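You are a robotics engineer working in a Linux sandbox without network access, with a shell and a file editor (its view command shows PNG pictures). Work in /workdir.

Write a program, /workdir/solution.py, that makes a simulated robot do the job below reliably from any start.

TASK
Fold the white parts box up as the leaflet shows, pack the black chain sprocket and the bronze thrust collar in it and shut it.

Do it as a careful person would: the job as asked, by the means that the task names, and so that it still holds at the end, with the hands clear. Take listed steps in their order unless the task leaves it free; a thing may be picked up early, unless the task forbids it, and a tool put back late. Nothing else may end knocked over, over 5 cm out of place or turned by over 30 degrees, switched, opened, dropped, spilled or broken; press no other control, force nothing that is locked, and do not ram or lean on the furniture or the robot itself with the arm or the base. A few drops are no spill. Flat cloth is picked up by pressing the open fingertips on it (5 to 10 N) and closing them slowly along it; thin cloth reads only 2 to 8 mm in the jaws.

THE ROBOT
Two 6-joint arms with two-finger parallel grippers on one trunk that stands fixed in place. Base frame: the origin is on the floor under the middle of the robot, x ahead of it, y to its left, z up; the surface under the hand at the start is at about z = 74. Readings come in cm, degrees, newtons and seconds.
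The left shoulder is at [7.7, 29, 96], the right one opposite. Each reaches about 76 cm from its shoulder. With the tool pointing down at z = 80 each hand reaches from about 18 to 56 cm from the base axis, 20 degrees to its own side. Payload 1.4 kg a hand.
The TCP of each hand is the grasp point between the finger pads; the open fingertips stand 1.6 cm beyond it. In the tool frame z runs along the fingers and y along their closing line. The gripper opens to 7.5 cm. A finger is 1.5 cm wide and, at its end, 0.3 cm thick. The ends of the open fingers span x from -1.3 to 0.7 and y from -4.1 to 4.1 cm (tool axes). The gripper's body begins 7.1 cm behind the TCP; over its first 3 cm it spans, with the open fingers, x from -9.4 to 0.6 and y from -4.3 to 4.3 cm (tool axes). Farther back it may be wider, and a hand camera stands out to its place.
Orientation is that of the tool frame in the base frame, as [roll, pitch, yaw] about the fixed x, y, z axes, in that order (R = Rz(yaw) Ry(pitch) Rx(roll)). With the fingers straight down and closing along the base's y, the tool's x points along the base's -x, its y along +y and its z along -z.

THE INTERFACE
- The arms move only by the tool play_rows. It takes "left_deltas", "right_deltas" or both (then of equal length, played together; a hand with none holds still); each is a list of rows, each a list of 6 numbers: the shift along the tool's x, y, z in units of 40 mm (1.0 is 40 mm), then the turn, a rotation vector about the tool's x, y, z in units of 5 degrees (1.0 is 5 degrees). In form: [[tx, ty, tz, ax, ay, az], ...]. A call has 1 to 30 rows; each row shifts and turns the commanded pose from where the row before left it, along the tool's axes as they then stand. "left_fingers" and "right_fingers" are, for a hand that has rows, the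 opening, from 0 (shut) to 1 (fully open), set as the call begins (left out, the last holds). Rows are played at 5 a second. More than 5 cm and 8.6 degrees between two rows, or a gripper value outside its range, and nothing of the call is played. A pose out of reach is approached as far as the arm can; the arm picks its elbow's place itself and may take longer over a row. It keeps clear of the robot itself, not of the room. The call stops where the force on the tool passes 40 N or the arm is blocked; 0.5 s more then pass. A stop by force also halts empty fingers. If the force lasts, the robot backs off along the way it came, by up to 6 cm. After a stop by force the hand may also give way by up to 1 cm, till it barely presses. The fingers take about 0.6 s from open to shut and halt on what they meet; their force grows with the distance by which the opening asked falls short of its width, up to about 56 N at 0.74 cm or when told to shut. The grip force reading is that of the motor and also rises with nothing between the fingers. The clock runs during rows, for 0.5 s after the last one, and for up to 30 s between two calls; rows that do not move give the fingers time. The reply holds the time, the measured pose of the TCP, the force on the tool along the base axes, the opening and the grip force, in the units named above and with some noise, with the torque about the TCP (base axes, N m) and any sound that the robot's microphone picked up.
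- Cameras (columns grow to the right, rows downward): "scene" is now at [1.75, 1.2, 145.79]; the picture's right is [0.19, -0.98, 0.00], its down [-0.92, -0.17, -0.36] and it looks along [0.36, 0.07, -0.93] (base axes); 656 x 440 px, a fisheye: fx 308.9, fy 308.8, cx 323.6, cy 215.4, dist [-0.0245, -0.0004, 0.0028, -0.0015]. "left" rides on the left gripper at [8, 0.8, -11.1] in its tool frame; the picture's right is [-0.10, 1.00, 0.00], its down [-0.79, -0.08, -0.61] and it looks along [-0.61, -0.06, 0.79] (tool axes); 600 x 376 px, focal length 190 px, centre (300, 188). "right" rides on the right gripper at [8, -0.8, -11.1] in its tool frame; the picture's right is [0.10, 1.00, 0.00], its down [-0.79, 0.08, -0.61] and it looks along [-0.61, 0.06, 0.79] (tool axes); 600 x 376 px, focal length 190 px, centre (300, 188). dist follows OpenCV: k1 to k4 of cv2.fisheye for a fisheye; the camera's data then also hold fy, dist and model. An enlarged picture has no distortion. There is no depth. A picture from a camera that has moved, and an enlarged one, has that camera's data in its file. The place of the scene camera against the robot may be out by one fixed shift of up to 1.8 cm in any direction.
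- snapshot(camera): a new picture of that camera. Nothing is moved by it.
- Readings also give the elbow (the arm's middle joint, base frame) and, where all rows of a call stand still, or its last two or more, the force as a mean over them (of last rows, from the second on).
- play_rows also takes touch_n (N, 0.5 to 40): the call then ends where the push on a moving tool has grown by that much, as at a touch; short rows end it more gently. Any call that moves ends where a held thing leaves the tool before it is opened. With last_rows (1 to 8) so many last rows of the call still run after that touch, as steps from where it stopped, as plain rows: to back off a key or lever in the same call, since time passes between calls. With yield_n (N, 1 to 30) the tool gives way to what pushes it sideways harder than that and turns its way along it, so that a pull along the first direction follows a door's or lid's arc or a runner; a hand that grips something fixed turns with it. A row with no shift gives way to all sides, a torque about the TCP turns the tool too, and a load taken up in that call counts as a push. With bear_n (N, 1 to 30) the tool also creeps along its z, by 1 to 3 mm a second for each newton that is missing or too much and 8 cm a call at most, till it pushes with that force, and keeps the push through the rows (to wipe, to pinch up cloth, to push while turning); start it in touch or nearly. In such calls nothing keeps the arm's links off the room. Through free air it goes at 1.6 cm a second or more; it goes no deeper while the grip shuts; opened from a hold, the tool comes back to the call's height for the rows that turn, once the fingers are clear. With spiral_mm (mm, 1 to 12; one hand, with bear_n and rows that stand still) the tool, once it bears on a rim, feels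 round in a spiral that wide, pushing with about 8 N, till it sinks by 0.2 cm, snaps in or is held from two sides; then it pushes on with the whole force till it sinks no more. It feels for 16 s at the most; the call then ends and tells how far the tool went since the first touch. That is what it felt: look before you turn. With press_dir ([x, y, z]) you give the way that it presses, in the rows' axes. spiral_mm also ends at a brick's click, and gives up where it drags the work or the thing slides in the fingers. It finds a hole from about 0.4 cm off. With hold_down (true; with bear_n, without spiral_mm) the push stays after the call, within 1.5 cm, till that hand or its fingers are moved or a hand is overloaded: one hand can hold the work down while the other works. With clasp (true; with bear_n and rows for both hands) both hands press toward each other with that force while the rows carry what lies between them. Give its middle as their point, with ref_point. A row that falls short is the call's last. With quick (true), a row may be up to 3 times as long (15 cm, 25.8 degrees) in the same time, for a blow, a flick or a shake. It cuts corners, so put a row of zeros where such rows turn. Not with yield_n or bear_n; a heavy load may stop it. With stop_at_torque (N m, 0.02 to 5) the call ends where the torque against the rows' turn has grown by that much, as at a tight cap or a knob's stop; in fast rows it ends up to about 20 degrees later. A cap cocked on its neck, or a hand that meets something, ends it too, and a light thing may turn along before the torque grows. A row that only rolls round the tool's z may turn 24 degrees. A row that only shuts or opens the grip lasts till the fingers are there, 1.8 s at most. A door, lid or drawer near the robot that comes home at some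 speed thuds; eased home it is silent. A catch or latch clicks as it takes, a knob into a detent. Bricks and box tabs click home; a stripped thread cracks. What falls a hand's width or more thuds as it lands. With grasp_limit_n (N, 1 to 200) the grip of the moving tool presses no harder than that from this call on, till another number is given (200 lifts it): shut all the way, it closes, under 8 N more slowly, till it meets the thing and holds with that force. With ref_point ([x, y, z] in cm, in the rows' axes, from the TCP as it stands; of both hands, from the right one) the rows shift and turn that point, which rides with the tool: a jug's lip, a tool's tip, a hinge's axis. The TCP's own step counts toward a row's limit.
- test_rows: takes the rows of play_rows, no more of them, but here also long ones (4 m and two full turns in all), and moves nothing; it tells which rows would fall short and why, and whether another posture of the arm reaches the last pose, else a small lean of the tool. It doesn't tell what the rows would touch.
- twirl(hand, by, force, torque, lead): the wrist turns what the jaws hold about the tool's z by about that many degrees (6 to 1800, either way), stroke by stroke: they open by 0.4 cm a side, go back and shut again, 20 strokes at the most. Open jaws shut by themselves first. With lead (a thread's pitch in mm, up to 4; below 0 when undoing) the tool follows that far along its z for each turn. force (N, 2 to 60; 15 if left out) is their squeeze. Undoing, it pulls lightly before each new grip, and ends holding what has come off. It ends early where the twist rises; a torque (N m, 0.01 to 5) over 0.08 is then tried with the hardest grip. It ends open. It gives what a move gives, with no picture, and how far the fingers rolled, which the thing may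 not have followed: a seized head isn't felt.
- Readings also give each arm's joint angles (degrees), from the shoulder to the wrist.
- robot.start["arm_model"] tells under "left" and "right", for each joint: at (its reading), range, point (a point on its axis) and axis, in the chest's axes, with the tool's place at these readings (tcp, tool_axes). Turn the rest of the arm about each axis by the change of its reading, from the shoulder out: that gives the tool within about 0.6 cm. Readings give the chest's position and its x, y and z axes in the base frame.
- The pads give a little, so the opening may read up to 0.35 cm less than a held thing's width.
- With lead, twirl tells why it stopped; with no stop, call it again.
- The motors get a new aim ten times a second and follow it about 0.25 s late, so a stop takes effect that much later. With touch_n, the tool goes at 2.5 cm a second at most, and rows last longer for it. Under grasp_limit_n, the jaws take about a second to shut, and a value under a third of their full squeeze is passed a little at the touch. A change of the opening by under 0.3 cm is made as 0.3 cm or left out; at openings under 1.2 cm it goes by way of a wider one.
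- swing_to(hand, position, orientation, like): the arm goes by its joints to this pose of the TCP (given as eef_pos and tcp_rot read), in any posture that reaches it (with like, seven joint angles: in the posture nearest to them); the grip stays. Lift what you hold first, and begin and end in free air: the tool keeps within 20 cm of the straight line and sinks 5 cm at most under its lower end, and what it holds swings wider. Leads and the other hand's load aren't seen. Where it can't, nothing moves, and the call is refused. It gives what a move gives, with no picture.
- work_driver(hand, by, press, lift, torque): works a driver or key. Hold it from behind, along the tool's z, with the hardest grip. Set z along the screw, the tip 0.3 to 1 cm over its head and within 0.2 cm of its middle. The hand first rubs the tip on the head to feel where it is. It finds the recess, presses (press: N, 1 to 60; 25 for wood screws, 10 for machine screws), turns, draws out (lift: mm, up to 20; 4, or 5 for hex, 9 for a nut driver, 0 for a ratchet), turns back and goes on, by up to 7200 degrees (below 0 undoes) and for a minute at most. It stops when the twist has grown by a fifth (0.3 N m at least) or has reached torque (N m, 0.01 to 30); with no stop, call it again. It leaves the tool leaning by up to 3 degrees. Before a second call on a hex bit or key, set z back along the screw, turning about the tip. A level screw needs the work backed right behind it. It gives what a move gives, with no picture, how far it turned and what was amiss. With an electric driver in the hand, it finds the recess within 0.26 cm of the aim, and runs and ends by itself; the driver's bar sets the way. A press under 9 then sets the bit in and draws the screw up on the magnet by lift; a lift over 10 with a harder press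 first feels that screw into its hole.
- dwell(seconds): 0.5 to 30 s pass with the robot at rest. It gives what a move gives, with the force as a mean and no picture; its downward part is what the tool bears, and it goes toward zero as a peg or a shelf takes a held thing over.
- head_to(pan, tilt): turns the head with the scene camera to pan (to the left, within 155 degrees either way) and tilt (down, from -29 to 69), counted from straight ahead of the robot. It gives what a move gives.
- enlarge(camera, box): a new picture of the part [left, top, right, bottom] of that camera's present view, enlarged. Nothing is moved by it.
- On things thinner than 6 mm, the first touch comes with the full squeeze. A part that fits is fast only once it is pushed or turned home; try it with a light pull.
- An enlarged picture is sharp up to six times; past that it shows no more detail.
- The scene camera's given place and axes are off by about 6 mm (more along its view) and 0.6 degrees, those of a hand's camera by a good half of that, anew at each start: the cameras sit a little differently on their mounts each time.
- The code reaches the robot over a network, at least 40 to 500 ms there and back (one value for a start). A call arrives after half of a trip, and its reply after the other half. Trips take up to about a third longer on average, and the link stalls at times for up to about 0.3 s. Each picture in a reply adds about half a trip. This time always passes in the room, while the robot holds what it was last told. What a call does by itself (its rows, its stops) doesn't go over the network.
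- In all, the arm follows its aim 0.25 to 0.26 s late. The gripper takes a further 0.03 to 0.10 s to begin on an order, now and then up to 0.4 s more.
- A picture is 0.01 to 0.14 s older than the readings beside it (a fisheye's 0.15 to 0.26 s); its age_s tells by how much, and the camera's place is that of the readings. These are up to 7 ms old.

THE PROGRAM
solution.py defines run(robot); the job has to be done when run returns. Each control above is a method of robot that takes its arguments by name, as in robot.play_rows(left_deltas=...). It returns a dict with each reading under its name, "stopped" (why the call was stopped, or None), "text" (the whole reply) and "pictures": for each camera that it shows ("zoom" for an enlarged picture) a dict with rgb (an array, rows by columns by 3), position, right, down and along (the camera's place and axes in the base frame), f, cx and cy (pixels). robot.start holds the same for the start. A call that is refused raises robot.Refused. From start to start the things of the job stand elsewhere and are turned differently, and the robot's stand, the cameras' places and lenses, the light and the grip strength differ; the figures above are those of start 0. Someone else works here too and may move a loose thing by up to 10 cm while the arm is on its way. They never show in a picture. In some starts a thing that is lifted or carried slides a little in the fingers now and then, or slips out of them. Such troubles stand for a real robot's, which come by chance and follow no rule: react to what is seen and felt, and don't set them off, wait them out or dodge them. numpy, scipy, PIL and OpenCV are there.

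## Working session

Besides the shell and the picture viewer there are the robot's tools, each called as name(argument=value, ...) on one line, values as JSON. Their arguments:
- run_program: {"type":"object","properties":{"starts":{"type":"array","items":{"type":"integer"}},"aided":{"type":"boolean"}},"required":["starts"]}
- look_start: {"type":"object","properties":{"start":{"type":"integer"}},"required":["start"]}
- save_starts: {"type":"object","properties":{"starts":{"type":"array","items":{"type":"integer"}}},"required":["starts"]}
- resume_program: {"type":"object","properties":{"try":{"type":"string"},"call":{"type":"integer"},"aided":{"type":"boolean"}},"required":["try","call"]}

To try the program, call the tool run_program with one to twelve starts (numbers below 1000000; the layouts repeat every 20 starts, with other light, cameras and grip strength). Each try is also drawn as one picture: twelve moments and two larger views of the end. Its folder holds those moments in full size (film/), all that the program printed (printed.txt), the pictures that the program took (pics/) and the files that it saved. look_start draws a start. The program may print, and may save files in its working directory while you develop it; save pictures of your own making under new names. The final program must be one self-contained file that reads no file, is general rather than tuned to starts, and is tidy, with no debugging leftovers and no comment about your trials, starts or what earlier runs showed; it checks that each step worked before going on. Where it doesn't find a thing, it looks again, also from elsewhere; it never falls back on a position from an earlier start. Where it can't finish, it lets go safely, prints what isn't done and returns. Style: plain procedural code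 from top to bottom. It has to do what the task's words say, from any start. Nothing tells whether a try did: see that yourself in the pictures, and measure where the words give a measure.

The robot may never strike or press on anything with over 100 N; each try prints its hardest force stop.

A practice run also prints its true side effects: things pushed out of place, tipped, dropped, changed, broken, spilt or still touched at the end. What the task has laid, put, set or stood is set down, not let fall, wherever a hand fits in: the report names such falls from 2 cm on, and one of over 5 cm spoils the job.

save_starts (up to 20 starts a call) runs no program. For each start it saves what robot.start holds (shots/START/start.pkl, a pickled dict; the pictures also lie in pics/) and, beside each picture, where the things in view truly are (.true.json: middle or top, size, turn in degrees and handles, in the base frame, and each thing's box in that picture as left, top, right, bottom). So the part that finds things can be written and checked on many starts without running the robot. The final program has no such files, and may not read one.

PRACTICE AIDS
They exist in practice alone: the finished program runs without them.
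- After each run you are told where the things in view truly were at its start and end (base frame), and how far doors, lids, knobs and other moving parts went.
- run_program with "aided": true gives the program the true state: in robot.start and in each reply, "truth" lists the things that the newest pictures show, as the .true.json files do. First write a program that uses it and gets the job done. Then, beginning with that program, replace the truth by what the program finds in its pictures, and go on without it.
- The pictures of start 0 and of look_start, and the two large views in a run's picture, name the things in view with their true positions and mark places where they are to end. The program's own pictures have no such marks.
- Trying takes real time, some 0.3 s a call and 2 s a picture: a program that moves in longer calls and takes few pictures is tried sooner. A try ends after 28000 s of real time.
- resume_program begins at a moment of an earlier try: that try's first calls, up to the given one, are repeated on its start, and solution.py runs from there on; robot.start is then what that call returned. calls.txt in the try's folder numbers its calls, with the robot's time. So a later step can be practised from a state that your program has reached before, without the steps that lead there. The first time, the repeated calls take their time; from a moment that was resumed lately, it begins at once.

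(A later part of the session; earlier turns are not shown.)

```bash
cd /workdir && cat src/l_lid.py src/n_main.py src/z_run.py; ./tr.sh 110 100 329 420 200 | head -90
```

```text
# ---------------------------------------------------------------- shutting the lid

HOVER = 150  # the lid's slope as its flap is pushed in
WATCH = (-12.5, 10.5)  # from where the other hand watches the lid
# The angles of the back wall and the lid, the tool's lean and its opening.
LID_PATH = ((40, 10, -55, 0), (60, 26, -52, 3.7), (75, 37, -46, OPEN), (92, 47, -42, OPEN), (92, 57, -43, OPEN))


def poses_to_shut(way):
    way.ready = tilted(way, [0, 27, 18], 0)
    poses = [under_lid(way, 28, 12)] + [on_lid(way, *state) for state in LID_PATH[::2]]
    poses += [on_lid(way, 90, 78, -24), on_lid(way, 90, 90, -12)]
    return poses, [way.front(-5.6, 9.5), way.front(-6.4), way.front(*WATCH)]


def inner_tip(way):
    """The tip of the finger that is on the lid, in the tool frame."""
    return TIP - [0, np.sign(way.ready[1][1, 1]) * OPEN / 2, 0]


def turn_lid(way, degrees, rows=6, **options):
    """Turns the hand on the lid about the lid's hinge, to this slope."""
    arm, tip, hinge = way.arm, inner_tip(way), on_panel("lid", [0, 13.14, 0], {})[0]
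    point, R = to_box(*pose_at(arm, arm.aim, tip))
    turns = spin(0, np.radians(degrees - way.slope) * np.arange(1, rows + 1) / rows)
    play(arm, aims_for(arm, *to_room(hinge + turns @ (point - hinge), turns @ R), tip), at=tip, **options)
    way.slope, S.x[SLOT["lid"]] = degrees, np.radians(degrees - angle("back"))


def watch_lid(way, **ranges):
    """Looks at the lid with the other hand's camera, these creases being in doubt. Gives its slope."""
    loosen(POSE, [0.6, 0.6, 0.02])
    view = picture(other(way.arm).hand)
    if not see(view, ranges) or lid_slope() > 161 and parts_inside(view):  # a shut lid has the open box's outline
        raise Failed("the lid isn't seen over the box")
    return lid_slope()


def at_flap(way, degrees):
    """The pose with the other hand's fingertips on the outer face of the flap at this angle."""
    point = on_panel("flap", [0, 27.49 + 3.5, -HALF_CARD], {"flap": degrees})[0]
    return way.front(point[1] - 0.43, point[2] - 0.34)


def swing_lid(way):
    """Pushes the back wall up and the lid over. The outer finger ends behind the wall, as a stop for the box."""
    arm, holder = way.arm, other(way.arm)
    move(arm, [under_lid(way, 28, 12), under_lid(way, 24, 7)], opening=0)
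    S.doubt, S.safe_height = {"back": (24, 90), "lid": (0, 96)}, 20
    for state in LID_PATH:
        move(arm, [on_lid(way, *state)], speed=6, opening=state[3])
    way.slope = HOVER
    assume(("back", *BACK_EARS, "lid"), [90, 90, 90, state[1]])
    move(holder, [way.front(-7.1, 6.9)], force=[0, 0, 0], rows=2)
    move(holder, [way.front(-12, 8), way.front(*WATCH)])


def push_flap(way, depth):
    """Pushes the flap in over the front wall and holds it so while both hands go down with the lid, then lets go."""
    holder = other(way.arm)
    poses = [at_flap(way, x) for x in arc(min(angle("flap"), 65) - 28, 120 + 16 * depth, 10)]
    move(holder, [way.front(WATCH[0], poses[0][0][2]), poses[0]])
    move(holder, poses[1:], speed=3)
    descent = [to_room(*way.front(depth + np.interp(height, [6, 6.7, 9], [-5.9, -5.4, -5.2]), height))
               for height in np.linspace(poses[-1][0][2], 6, 12)]
    rows = rows_for(holder, aims_for(holder, *map(np.array, zip(*descent))))
    turn_lid(way, 162, len(rows), force=[0, 0, -1], **{holder.hand + "_deltas": rows})
    turn_lid(way, 166, 4, force=[0, 0, -3])
    move(holder, [way.front(-8, 6.6), way.front(-12, 8), way.front(*WATCH)], speed=5)
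    turn_lid(way, 169, 3)
    turn_lid(way, HOVER, 10, force=[0, 0, 0])
    assume(["back"], 87)


def tuck_flap(way):
    """Works the flap in behind the front wall. Once it is there, the lid no longer rises with the hand."""
    depths = [0, 0.3, 0.6]
    for _ in range(12):
        seen = watch_lid(way, lid=(45, 93), flap=(45, 96))
        if seen > 161:
            return
        way.slope = seen
        if abs(seen - HOVER) > 3:
            turn_lid(way, HOVER)
        elif depths:
            push_flap(way, depths.pop(0))
        else:
            break
    raise Failed("the flap doesn't go in")


def press_home(way):
    """Presses the lid down flush with the walls or, if it won't stay so, as far as it goes."""
    arm, tip = way.arm, inner_tip(way)
    turn_lid(way, 181, 10)
    assume(["flap"], 90)
    point, R = to_box(*pose_at(arm, arm.aim, tip))
    for press in (2.5, 12):
        move(arm, [(point, R)], tip, speed=2, force=[0, 0, -press], rows=HOLD_ROWS + 6)
        move(arm, [(point + [0, 0.3, 2.2], R)], tip, speed=2, force=[0, 0, 0], rows=10)
        if watch_lid(way, lid=(69, 96)) > 176.5:
            break
    move(arm, [(point + [0, 2, 8], R)], tip, rows=12)
    if watch_lid(way, lid=(39, 96)) < 174:
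        raise Failed("the lid doesn't stay shut")
    S.doubt, S.safe_height = {}, 11


def shut_lid(ways):
    """Shuts the box; the other hand holds it down at first and then tucks the flap in."""
    way = arrive(ways)
    if lid_slope() > 174 and not parts_inside(picture(way.arm.hand)):
        return
    hold_blank(way)
    swing_lid(way)
    flap = angle("flap")
    try:
        tuck_flap(way)
        press_home(way)
    except Failed:
        assume(["flap"], flap)
        raise


def let_go():
    """Eases both hands off whatever they touch and parks them."""
    for arm in sorted(S.arms.values(), key=lambda arm: arm.force[2], reverse=True):
        if arm.loaded and arm.opening > 2:
            point, R = pose_at(arm, arm.aim)
            with suppress(Failed):
                move(arm, [to_box(np.r_[point[:2], TABLE + HUB_GRIP], R)], touch_n=8)
        arm.loaded, (point, R) = False, pose_at(arm, arm.aim)
        if point[2] < TABLE + S.safe_height - 0.5:
            with suppress(Failed):
                move(arm, [to_box(point, R)], opening=arm.opening + 2.5, force=[0, 0, 0], rows=3)
                move(arm, [to_box(point - R[:, 2] * min(4, TABLE + S.safe_height - point[2]), R)])
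            with suppress(Failed):
                rise(arm, S.safe_height + 1)
        with suppress(Failed):
            park(arm)
        swing(arm, parked(arm, 0))


def attempt(step, *arguments):
    """Does a step; where it goes wrong, lets go, finds everything anew and tries again."""
    for tries_left in reversed(range(6)):
        try:
            return step(*arguments)
        except Failed as trouble:
            if not tries_left:
                raise
            print(f"{trouble}; trying again")
            let_go()
            with suppress(Failed):
                find_box(12, 30)
            find_parts(len(S.parts))


def run(robot):
    to_do = ["folding the box", "packing the parts", "shutting the lid"]
    try:
        get_ready(robot)
        for arm in S.arms.values():
            attempt(calibrate, arm)
        attempt(put_aside)
        steps = list_steps()
        for k, (_, step, *arguments) in enumerate(steps):
            to_do = [name for name, *_ in steps[k:]]
            S.next_steps = [ways for _, _, ways, *_ in steps[k + 1:]]
            attempt(step, *arguments)
        print("The box is folded, packed and shut.")
    except Exception as trouble:  # whatever it is, the hands have to let go
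        print(f"Stopped, because {trouble}. Not done: {', '.join(to_do)}.")
    with suppress(Failed, robot.Refused):
        let_go()
#329 park:4 r [-2.6 -38.2 23.4] d [0 -0.2 0.6] F [3 -1 2] op 2.99 g 0 front=90 top=85 inner=94 s-=91 e--=90 e-+=88 e++=86 B[34.0, 3.1, 74.1],-5,0
#330 travel:12 l [-3.2 29.2 10.1] d [-0.3 0.4 -0.4] F [-0 1 3] op 7.48 g 0 top=85 inner=94 s-=91 e--=90 e-+=88 s+=89 e++=86 B[34.0, 3.1, 74.1],-5,0
 look 0 #331 l ok=True 192/0.90 dpose [0.7 0.3] 0.4 {} 0.3s top=85 inner=94 s-=91 e--=90 e-+=88 s+=89 e++=86 B[34.0, 3.1, 74.1],-5,0
#332 pin:3 l [-3.2 29.1 1.1] d [-0.3 0.4 -0.2] F [1 0 2] op 7.48 g 0 top=85 inner=94 s-=91 e--=90 e-+=88 s+=89 e++=86 B[34.0, 3.1, 74.1],-5,0
#333 pin:4 l [-3.2 29.1 -0.2] d [-0.2 0.4 0.6] F [-1 -1 15] op 7.45 g 0 top=85 inner=94 s-=91 e--=90 e-+=88 s+=89 e++=86 B[34.0, 3.1, 74.1],-5,0
#334 pin:5 l [-3.2 29.1 0.1] d [-0.2 0.5 0.3] F [-2 -3 18] op 7.45 g 0 top=85 inner=94 s-=91 e--=90 e-+=88 s+=89 e++=86 B[34.0, 3.1, 74.1],-5,0
#335 pick_up:6 l [-3.2 29.2 0.2] d [-0.1 0.8 0.2] F [-3 -0 17] op 4.35 g 12 top=85 inner=94 s-=91 e--=90 e-+=88 s+=89 e++=86 B[33.9, 3.1, 74.2],-5,0
#336 pick_up:10 l [-3.2 29.2 0.5] d [-0.1 1 0.2] F [1 4 23] op 4.32 g 11 top=85 inner=94 flap=8 s-=91 e--=90 e-+=88 s+=89 e++=86 B[33.9, 3.1, 74.2],-5,0
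#337 pick_up:10 l [-3.2 28.4 1.6] d [-0.1 0.6 0.4] F [-2 2 22] op 4.32 g 17 top=85 inner=94 flap=47 s-=91 e--=90 e-+=88 s+=89 e++=86 B[33.9, 3.1, 74.2],-5,0
#338 pick_up:12 l [-3.2 28.4 1.6] d [-0.1 0.6 0.4] F [-3 3 18] op 4.28 g 15 top=85 inner=94 flap=47 s-=91 e--=90 e-+=88 s+=89 e++=86 B[33.9, 3.1, 74.2],-5,0
#339 unpin:1 l [-3.2 29.7 2.5] d [-0.2 0.9 0.4] F [4 -1 4] op 7.45 g 0 top=85 inner=94 flap=24 s-=91 e--=90 e-+=88 s+=89 e++=86 B[33.9, 3.1, 74.2],-5,0
#340 unpin:2 l [-3.2 30.3 5.3] d [-0.2 0.4 -0.2] F [-1 1 -2] op 7.51 g 0 top=85 inner=94 flap=24 s-=91 e--=90 e-+=88 s+=89 e++=86 B[33.9, 3.0, 74.1],-5,0
== 697 #340 pick_up flap l 1.2 top=85 inner=94 flap=24 s-=91 e--=90 e-+=88 s+=89 e++=86 B[33.9, 3.0, 74.1],-5,0
#341 travel:12 l [-3.2 29.2 10.1] d [-0.3 0.5 -0.1] F [-1 -0 -2] op 7.51 g 0 front=90 top=85 inner=94 flap=24 s-=91 e-+=88 s+=89 e++=86 B[33.9, 3.0, 74.1],-5,0
 look 1 #342 l ok=True 189/0.88 dpose [0.7 0.3] 0.3 {} 0.4s top=85 inner=94 flap=24 s-=91 e--=90 e-+=88 s+=89 e++=86 B[33.9, 3.0, 74.1],-5,0
#343 park:4 l [-10 34 23.6] d [-0.4 0.2 -0.1] F [-0 -2 -2] op 7.51 g 0 front=90 top=85 inner=94 flap=24 e--=90 e-+=88 e+-=90 e++=86 B[33.9, 3.0, 74.1],-5,0
#344 travel:12 r [-8 0 9] d [-0.5 0.3 0.3] F [-2 -5 -0] op 7.51 g 0 front=90 top=85 inner=94 s-=91 e--=90 e-+=88 s+=89 e+-=90 e++=86 B[33.9, 3.0, 74.1],-5,0
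 look 2 #345 r ok=True 94/0.75 dpose [0.6 0.1] 0.6 {} 0.2s front=90 top=85 inner=94 s-=91 e--=90 e-+=88 s+=89 e+-=90 e++=86 B[33.9, 3.0, 74.1],-5,0
#346 carry:4 r [-8 0 3.2] d [-0.5 0.4 0.2] F [-0 1 1] op 7.51 g 0 front=90 top=85 inner=94 s-=91 e--=90 e-+=88 s+=89 e+-=90 e++=86 B[33.9, 3.0, 74.1],-5,0
#347 carry:5 r [-8 0 3.2] d [-0.5 0.4 0.1] F [0 -0 5] op 0.20 g 56 front=90 top=85 inner=94 s-=90 e--=90 e-+=88 s+=89 e+-=90 e++=86 B[33.1, 3.3, 74.2],-4,0
#348 carry:9 r [-8 0 3.2] d [-0.3 0.2 0.3] F [-4 -5 0] op 0.20 g 56 front=90 top=85 inner=94 s-=90 e--=90 e-+=88 s+=89 e+-=90 e++=86 B[36.9, 3.0, 74.4],-5,0
#349 carry:10 r [-8 0 3.2] d [-0.2 0.1 0.3] F [-5 -6 0] op 4.01 g 0 front=90 top=85 inner=94 s-=90 e--=90 e-+=88 s+=89 e+-=90 e++=86 B[36.9, 3.0, 74.2],-5,0
== 716 #349 carry [38 3 -0.1] front=90 top=85 inner=94 s-=90 e--=90 e-+=88 s+=89 e+-=90 e++=86 B[36.9, 3.0, 74.2],-5,0
#350 shift_box:23 r [-8 0 9] d [-0.1 -0 -0.3] F [-1 0 -3] op 4.01 g 0 front=90 top=85 inner=94 s-=90 e--=90 e-+=88 s+=89 e+-=90 e++=86 B[36.9, 3.0, 74.2],-5,0
 look 3 #351 r ok=True 97/0.91 dpose [0.6 -0.1] 0.4 {} 0.1s front=90 top=85 inner=94 s-=90 e--=90 e-+=88 s+=89 e+-=90 e++=86 B[36.9, 3.0, 74.2],-5,0
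#352 park:4 r [-6.5 -42.8 23.5] d [-0.4 -0.5 0.2] F [3 -1 1] op 4.01 g 0 front=90 top=85 inner=94 flap=24 s-=90 e--=90 e-+=88 e++=86 B[36.9, 3.0, 74.2],-5,0
#353 travel:12 l [-4 7 17] d [-0.3 0.1 0.5] F [3 -0 1] op 7.51 g 0 front=90 top=85 inner=94 s-=90 e--=90 e-+=88 s+=89 e+-=90 e++=86 B[36.9, 3.0, 74.2],-5,0
 look 4 #354 l ok=True 236/0.84 dpose [0.5 0.1] 0.5 {} 0.1s front=90 top=85 inner=94 s-=90 e--=90 e-+=88 s+=89 e+-=90 e++=86 B[36.9, 3.0, 74.2],-5,0
#355 travel:12 l [-1.2 35.8 12] d [-0.6 0.5 -0.1] F [-2 -5 1] op 0.00 g 43 top=85 flap=24 s-=90 e--=90 e-+=88 s+=89 e++=86 B[36.9, 3.0, 74.2],-5,0
#356 travel:6 r [-1 -37.5 23.6] d [-0.5 -0.5 0.1] F [2 -1 0] op 4.01 g 0 front=90 top=85 inner=94 flap=24 e--=90 e-+=88 e+-=90 e++=86 B[36.9, 3.0, 74.2],-5,0
#357 travel:12 r [-0.7 -8.3 8] d [-0.9 0.2 0.4] F [-0 -0 3] op 0.00 g 43 front=90 top=85 inner=94 flap=24 s-=90 e--=90 e-+=88 s+=89 e+-=90 e++=86 B[36.9, 3.0, 74.2],-5,0
#358 touch_down:2 r [-1.2 -6.9 7.1] d [-0.4 0.2 0.5] F [1 1 2] op 0.00 g 43 front=90 top=85 inner=94 flap=24 s-=90 e--=90 e-+=88 s+=89 e+-=90 e++=86 B[36.9, 3.0, 74.2],-5,0
#359 touch_down:3 r [-1.2 -6.9 6.1] d [-0.5 -0.1 -0.1] F [0 -3 15] op 0.00 g 43 front=90 top=85 inner=94 flap=24 s-=90 e--=90 e-+=88 s+=89 e+-=90 e++=86 B[36.9, 3.0, 74.1],-5,0
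#360 push_back_up:8 l [-1.2 34.8 2.3] d [-0.3 0.2 -0.1] F [-0 1 2] op 0.00 g 42 front=90 top=85 inner=94 flap=24 s-=90 e--=90 e-+=88 s+=89 e+-=90 e++=86 B[36.9, 3.0, 74.1],-5,0
#361 push_back_up:9 l [-1.2 25 6] d [-0.1 0.5 -0.2] F [1 4 -3] op 0.00 g 43 front=90 top=85 inner=94 lid=12 flap=33 s-=90 e--=90 e-+=88 s+=89 e+-=90 B[36.9, 3.0, 74.2],-5,0
#364 push_back_up:10 l [-1.2 8 4.9] d [0.2 0.6 0.8] F [-8 8 12] op 0.00 g 43 front=90 top=85 inner=94 back=7 lid=132 flap=22 s-=90 e-+=89 s+=89 e++=90 B[37.0, 2.9, 74.1],-6,0
#365 push_back_up:11 l [-1.2 8 4.9] d [0.2 0.5 0.8] F [-7 11 10] op 0.00 g 43 front=90 top=85 inner=94 back=7 lid=132 flap=22 s-=90 e-+=89 s+=89 e++=90 B[37.1, 2.9, 74.1],-6,0
#367 push_back_up:12 l [-1.2 28 12] d [-0.2 0.3 -0.1] F [-2 -4 1] op 0.00 g 43 front=90 top=85 inner=94 back=3 lid=75 flap=22 s-=90 e-+=88 s+=89 e++=86 B[37.1, 2.9, 74.1],-6,0
#368 release_blank:1 r [-1.2 -6.9 6.6] d [-0.4 -0.3 -0.4] F [-0 0 -2] op 0.00 g 42 front=90 top=85 inner=94 back=3 lid=75 flap=22 s-=90 e-+=88 s+=89 e++=86 B[37.1, 2.9, 74.1],-6,0
#369 release_blank:2 r [-0.7 -8.3 8] d [0 -0.3 0.1] F [0 1 -3] op 0.00 g 43 front=90 top=85 inner=94 back=3 lid=75 flap=22 s-=90 e-+=88 s+=89 e++=86 B[37.1, 2.9, 74.1],-6,0
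#370 park:4 r [-1 -37.5 23.6] d [0.1 -0.4 0.2] F [1 0 -2] op 0.00 g 43 front=90 top=85 inner=94 back=3 lid=75 flap=22 s-=90 e-+=88 s+=89 e++=86 B[37.1, 2.9, 74.1],-6,0
== 767 #370 push_back_up lid l front=90 top=85 inner=94 back=3 lid=75 flap=22 s-=90 e-+=88 s+=89 e++=86 B[37.1, 2.9, 74.1],-6,0
#371 rise:5 l [-1.2 28 24] d [-0.1 0.1 -0.1] F [0 -1 -2] op 0.00 g 43 front=90 top=85 inner=94 back=3 lid=75 flap=22 s-=90 e-+=88 s+=89 e++=86 B[37.1, 2.9, 74.1],-6,0
#372 travel:10 l [-4 7 24] d [-0.4 0 0.1] F [1 1 -2] op 0.00 g 43 front=90 top=85 inner=94 back=3 lid=75 flap=22 s-=90 e-+=88 s+=89 e++=86 B[37.1, 2.9, 74.1],-6,0
#373 travel:12 l [-4 7 17] d [-0.2 0 -0.2] F [1 0 3] op 7.51 g 0 front=90 top=85 inner=94 back=3 lid=75 flap=22 s-=90 e-+=88 s+=89 e++=86 B[37.1, 2.9, 74.1],-6,0
 look 5 #374 l ok=True 185/0.77 dpose [0.6 0.1] 0.4 {'back': 62.9, 'lid': -56.7} 4.7s front=90 top=85 inner=94 back=3 lid=75 flap=22 s-=90 e-+=88 s+=89 e++=86 B[37.1, 2.9, 74.1],-6,0
VISION RESET
#375 rise:5 l [-4.4 6.9 24] d [-0.1 -0.3 0.2] F [-0 1 -2] op 7.51 g 0 front=90 top=85 inner=94 back=3 lid=75 flap=22 s-=90 e-+=88 s+=89 e++=86 B[37.1, 2.9, 74.1],-6,0
#376 travel:10 l [-1.2 19.5 24] d [-0.3 0.7 -0.5] F [0 0 2] op 7.51 g 0 front=90 top=85 inner=94 back=3 lid=75 flap=22 s-=90 e-+=88 s+=89 e++=86 B[37.1, 2.9, 74.1],-6,0
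#377 travel:12 l [-1.2 19.5 12] d [-0.3 0.6 -0.4] F [0 1 2] op 0.00 g 39 front=90 top=85 inner=94 back=3 lid=75 flap=22 s-=90 e-+=88 s+=89 e++=86 B[37.1, 2.9, 74.1],-6,0
#378 travel:12 r [-0.7 -8.3 8] d [-0.7 0.5 0.1] F [0 -1 1] op 0.00 g 42 front=90 top=85 inner=94 back=3 lid=75 flap=22 s-=90 e-+=88 s+=89 e++=86 B[37.1, 2.9, 74.1],-6,0
#379 touch_down:2 r [-1.2 -6.9 7.1] d [-0.2 0.3 0.5] F [1 -2 2] op 0.00 g 43 front=90 top=85 inner=94 back=3 lid=75 flap=22 s-=90 e-+=88 s+=89 e++=86 B[37.1, 2.9, 74.1],-6,0
#380 touch_down:3 r [-1.2 -6.9 6.1] d [-0.4 -0.2 -0.1] F [-0 -4 17] op 0.00 g 42 front=90 top=85 inner=94 back=3 lid=75 flap=22 s-=90 e-+=88 s+=89 e++=86 B[37.1, 2.9, 74.1],-6,0
#381 push_back_up:8 l [-1.2 18.5 9.5] d [-0.4 0.3 -0.1] F [-1 2 2] op 0.00 g 39 front=90 top=85 inner=94 back=3 lid=75 flap=22 s-=90 e-+=88 s+=89 e++=86 B[37.1, 2.9, 74.1],-6,0
#382 push_back_up:9 l [-1.2 25 6] d [-0.3 0.3 -0.2] F [-2 -4 2] op 0.00 g 39 front=90 top=85 inner=94 back=3 lid=75 flap=22 s-=90 e-+=88 s+=89 e++=86 B[37.1, 2.9, 74.1],-6,0
#384 push_back_up:10 l [-1.2 8 4.9] d [-0.1 0.5 0.9] F [-7 6 10] op 0.00 g 39 front=90 top=85 inner=94 back=5 lid=134 flap=22 s-=90 e-+=89 s+=89 e++=91 B[37.1, 2.9, 74.1],-6,0
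#385 push_back_up:11 l [-1.2 8 4.9] d [-0.2 0.4 0.9] F [-6 11 10] op 0.00 g 39 front=90 top=85 inner=94 back=5 lid=134 flap=22 s-=90 e-+=90 s+=89 e++=91 B[37.1, 2.9, 74.1],-6,0
#387 push_back_up:12 l [-1.2 28 12] d [-0.4 0.3 0.1] F [-1 -4 1] op 0.00 g 39 front=90 top=85 inner=94 back=3 lid=77 flap=22 s-=90 e-+=88 s+=89 e++=86 B[37.1, 2.9, 74.1],-6,0
#388 release_blank:1 r [-1.2 -6.9 6.6] d [-0.4 -0.3 -0.4] F [1 -1 -4] op 0.00 g 43 front=90 top=85 inner=94 back=3 lid=77 flap=22 s-=90 e-+=88 s+=89 e++=86 B[37.1, 2.9, 74.1],-6,0
#389 release_blank:2 r [-0.7 -8.3 8] d [-0.2 -0.4 -0.1] F [-0 1 -3] op 0.00 g 42 front=90 top=85 inner=94 back=3 lid=77 flap=22 s-=90 e-+=88 s+=89 e++=86 B[37.1, 2.9, 74.1],-6,0
#390 park:4 r [-0.1 -37.5 23.6] d [-0 0.4 0.5] F [-0 1 -2] op 0.00 g 42 front=90 top=85 inner=94 back=3 lid=77 flap=22 s-=90 e-+=88 s+=89 e++=86 B[37.1, 2.9, 74.1],-6,0
== 819 #390 push_back_up lid l front=90 top=85 inner=94 back=3 lid=77 flap=22 s-=90 e-+=88 s+=89 e++=86 B[37.1, 2.9, 74.1],-6,0
#391 rise:5 l [-1.2 28 24] d [-0.3 0.6 0.3] F [1 -1 -1] op 0.00 g 39 front=90 top=85 inner=94 back=3 lid=77 flap=22 s-=90 e-+=88 s+=89 e++=86 B[37.1, 2.9, 74.1],-6,0
#392 travel:10 l [-4 7 24] d [-0.3 -0.1 0.6] F [4 -0 2] op 0.00 g 38 front=90 top=85 inner=94 back=3 lid=77 flap=22 s-=90 e-+=88 s+=89 e++=86 B[37.1, 2.9, 74.1],-6,0
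#393 travel:12 l [-4 7 17] d [-0.6 0.1 -0.1] F [1 1 2] op 7.45 g 0 front=90 top=85 inner=94 back=3 lid=77 flap=22 s-=90 e-+=88 s+=89 e++=86 B[37.1, 2.9, 74.1],-6,0
 look 6 #394 l ok=True 180/0.78 dpose [0.5 0.2] 0.0 {'back': 59.7, 'lid': -56.3} 4.5s front=90 top=85 inner=94 back=3 lid=77 flap=22 s-=90 e-+=88 s+=89 e++=86 B[37.1, 2.9, 74.1],-6,0
VISION RESET
#395 rise:5 l [-4 7 24] d [-0.2 -0.1 0.8] F [-1 2 -2] op 7.45 g 0 front=90 top=85 inner=94 back=3 lid=77 flap=22 s-=90 e-+=88 s+=89 e++=86 B[37.1, 2.9, 74.1],-6,0
#396 travel:10 l [-1.2 18.6 24] d [-0.4 0.7 -0.1] F [0 -1 2] op 7.45 g 0 front=90 top=85 inner=94 back=3 lid=77 flap=22 s-=90 e-+=88 s+=89 e++=86 B[37.1, 2.9, 74.1],-6,0
#397 travel:12 l [-1.2 18.6 12] d [-0.3 0.6 0.1] F [2 1 2] op 0.00 g 42 front=90 top=85 inner=94 back=3 lid=77 flap=22 s-=90 e-+=88 s+=89 e++=86 B[37.1, 2.9, 74.1],-6,0
#398 travel:12 r [-0.7 -8.3 8] d [-0.1 -0.3 -0.3] F [0 0 3] op 0.00 g 43 front=90 top=85 inner=94 back=3 lid=77 flap=22 s-=90 e-+=88 s+=89 e++=86 B[37.1, 2.9, 74.1],-6,0
#399 touch_down:2 r [-1.2 -6.9 7.1] d [-0.1 -0.1 0.1] F [0 -1 2] op 0.00 g 43 front=90 top=85 inner=94 back=3 lid=77 flap=22 s-=90 e-+=88 s+=89 e++=86 B[37.1, 2.9, 74.1],-6,0
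#400 touch_down:3 r [-1.2 -6.9 6.1] d [-0.2 -0.5 -0.3] F [-1 -3 16] op 0.00 g 42 front=90 top=85 inner=94 back=3 lid=77 flap=22 s-=90 e-+=88 s+=89 e++=86 B[37.1, 2.9, 74.1],-6,0
#401 push_back_up:8 l [-1.2 17.6 9.5] d [-0.3 -0 0.2] F [-1 2 2] op 0.00 g 42 front=90 top=85 inner=94 back=3 lid=77 flap=22 s-=90 e-+=88 s+=89 e++=86 B[37.1, 2.9, 74.1],-6,0
#402 push_back_up:9 l [-1.2 25 6] d [-0.3 0.2 0.1] F [-1 -4 2] op 0.00 g 41 front=90 top=85 inner=94 back=3 lid=77 flap=22 s-=90 e-+=88 s+=89 e++=86 B[37.1, 2.9, 74.1],-6,0
#404 push_back_up:10 l [-1.2 8 4.9] d [-0.1 0.4 1] F [-6 4 7] op 0.00 g 41 front=90 top=85 inner=94 back=5 lid=134 flap=22 s-=90 e-+=89 s+=89 e++=90 B[37.1, 2.9, 74.1],-6,0
#405 push_back_up:11 l [-1.2 8 4.9] d [-0.2 0.3 1.1] F [-5 9 8] op 0.00 g 42 front=90 top=85 inner=94 back=5 lid=134 flap=22 s-=90 e-+=90 s+=89 e++=91 B[37.1, 2.9, 74.1],-6,0
#407 push_back_up:12 l [-1.2 28 12] d [-0.7 0.4 0.3] F [-2 -4 0] op 0.00 g 41 front=90 top=85 inner=94 back=3 lid=78 flap=22 s-=90 e-+=88 s+=89 e++=86 B[37.1, 2.9, 74.1],-6,0
#408 release_blank:1 r [-1.2 -6.9 6.6] d [-0 -0.4 -0.3] F [-0 -1 -3] op 0.00 g 43 front=90 top=85 inner=94 back=3 lid=77 flap=22 s-=90 e-+=88 s+=89 e++=86 B[37.1, 2.9, 74.1],-6,0
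#409 release_blank:2 r [-0.7 -8.3 8] d [-0.1 -0.1 -0] F [-0 0 -3] op 0.00 g 42 front=90 top=85 inner=94 back=3 lid=77 flap=22 s-=90 e-+=88 s+=89 e++=86 B[37.1, 2.9, 74.1],-6,0
#410 park:4 r [0.1 -37.5 23.6] d [-0.1 -0.4 0.3] F [-0 2 -2] op 0.00 g 43 front=90 top=85 inner=94 back=3 lid=77 flap=22 s-=90 e-+=88 s+=89 e++=86 B[37.1, 2.9, 74.1],-6,0
== 871 #410 push_back_up lid l front=90 top=85 inner=94 back=3 lid=77 flap=22 s-=90 e-+=88 s+=89 e++=86 B[37.1, 2.9, 74.1],-6,0
#411 rise:5 l [-1.2 28 24] d [-0.5 0.7 0.3] F [-0 -2 -2] op 0.00 g 42 front=90 top=85 inner=94 back=3 lid=77 flap=22 s-=90 e-+=88 s+=89 e++=86 B[37.1, 2.9, 74.1],-6,0
#412 travel:10 l [-4 7 24] d [-0.9 -0.1 0.9] F [4 -1 2] op 0.00 g 41 front=90 top=85 inner=94 back=3 lid=77 flap=22 s-=90 e-+=88 s+=89 e++=86 B[37.1, 2.9, 74.1],-6,0
#413 travel:12 l [-4 7 17] d [-0.9 0 0] F [0 0 3] op 7.51 g 0 front=90 top=85 inner=94 back=3 lid=77 flap=22 s-=90 e-+=88 s+=89 e++=86 B[37.1, 2.9, 74.1],-6,0
 look 7 #414 l ok=True 182/0.79 dpose [0.5 0.2] -0.2 {'back': 59.7, 'lid': -56.4} 4.0s front=90 top=85 inner=94 back=3 lid=77 flap=22 s-=90 e-+=88 s+=89 e++=86 B[37.1, 2.9, 74.1],-6,0
VISION RESET
#415 rise:5 l [-4 7 24] d [-0.2 -0.2 0.8] F [-0 2 -2] op 7.51 g 0 front=90 top=85 inner=94 back=3 lid=77 flap=22 s-=90 e-+=88 s+=89 e++=86 B[37.1, 2.9, 74.1],-6,0
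#416 travel:10 l [-1.2 18.5 24] d [-0.6 0.6 -0] F [-0 -1 2] op 7.51 g 0 front=90 top=85 inner=94 back=3 lid=77 flap=22 s-=90 e-+=88 s+=89 e++=86 B[37.1, 2.9, 74.1],-6,0
#417 travel:12 l [-1.2 18.5 12] d [-0.8 0.4 -0.1] F [0 -1 2] op 0.00 g 44 front=90 top=85 inner=94 back=3 lid=77 flap=22 s-=90 e-+=88 s+=89 e++=86 B[37.1, 2.9, 74.1],-6,0
```

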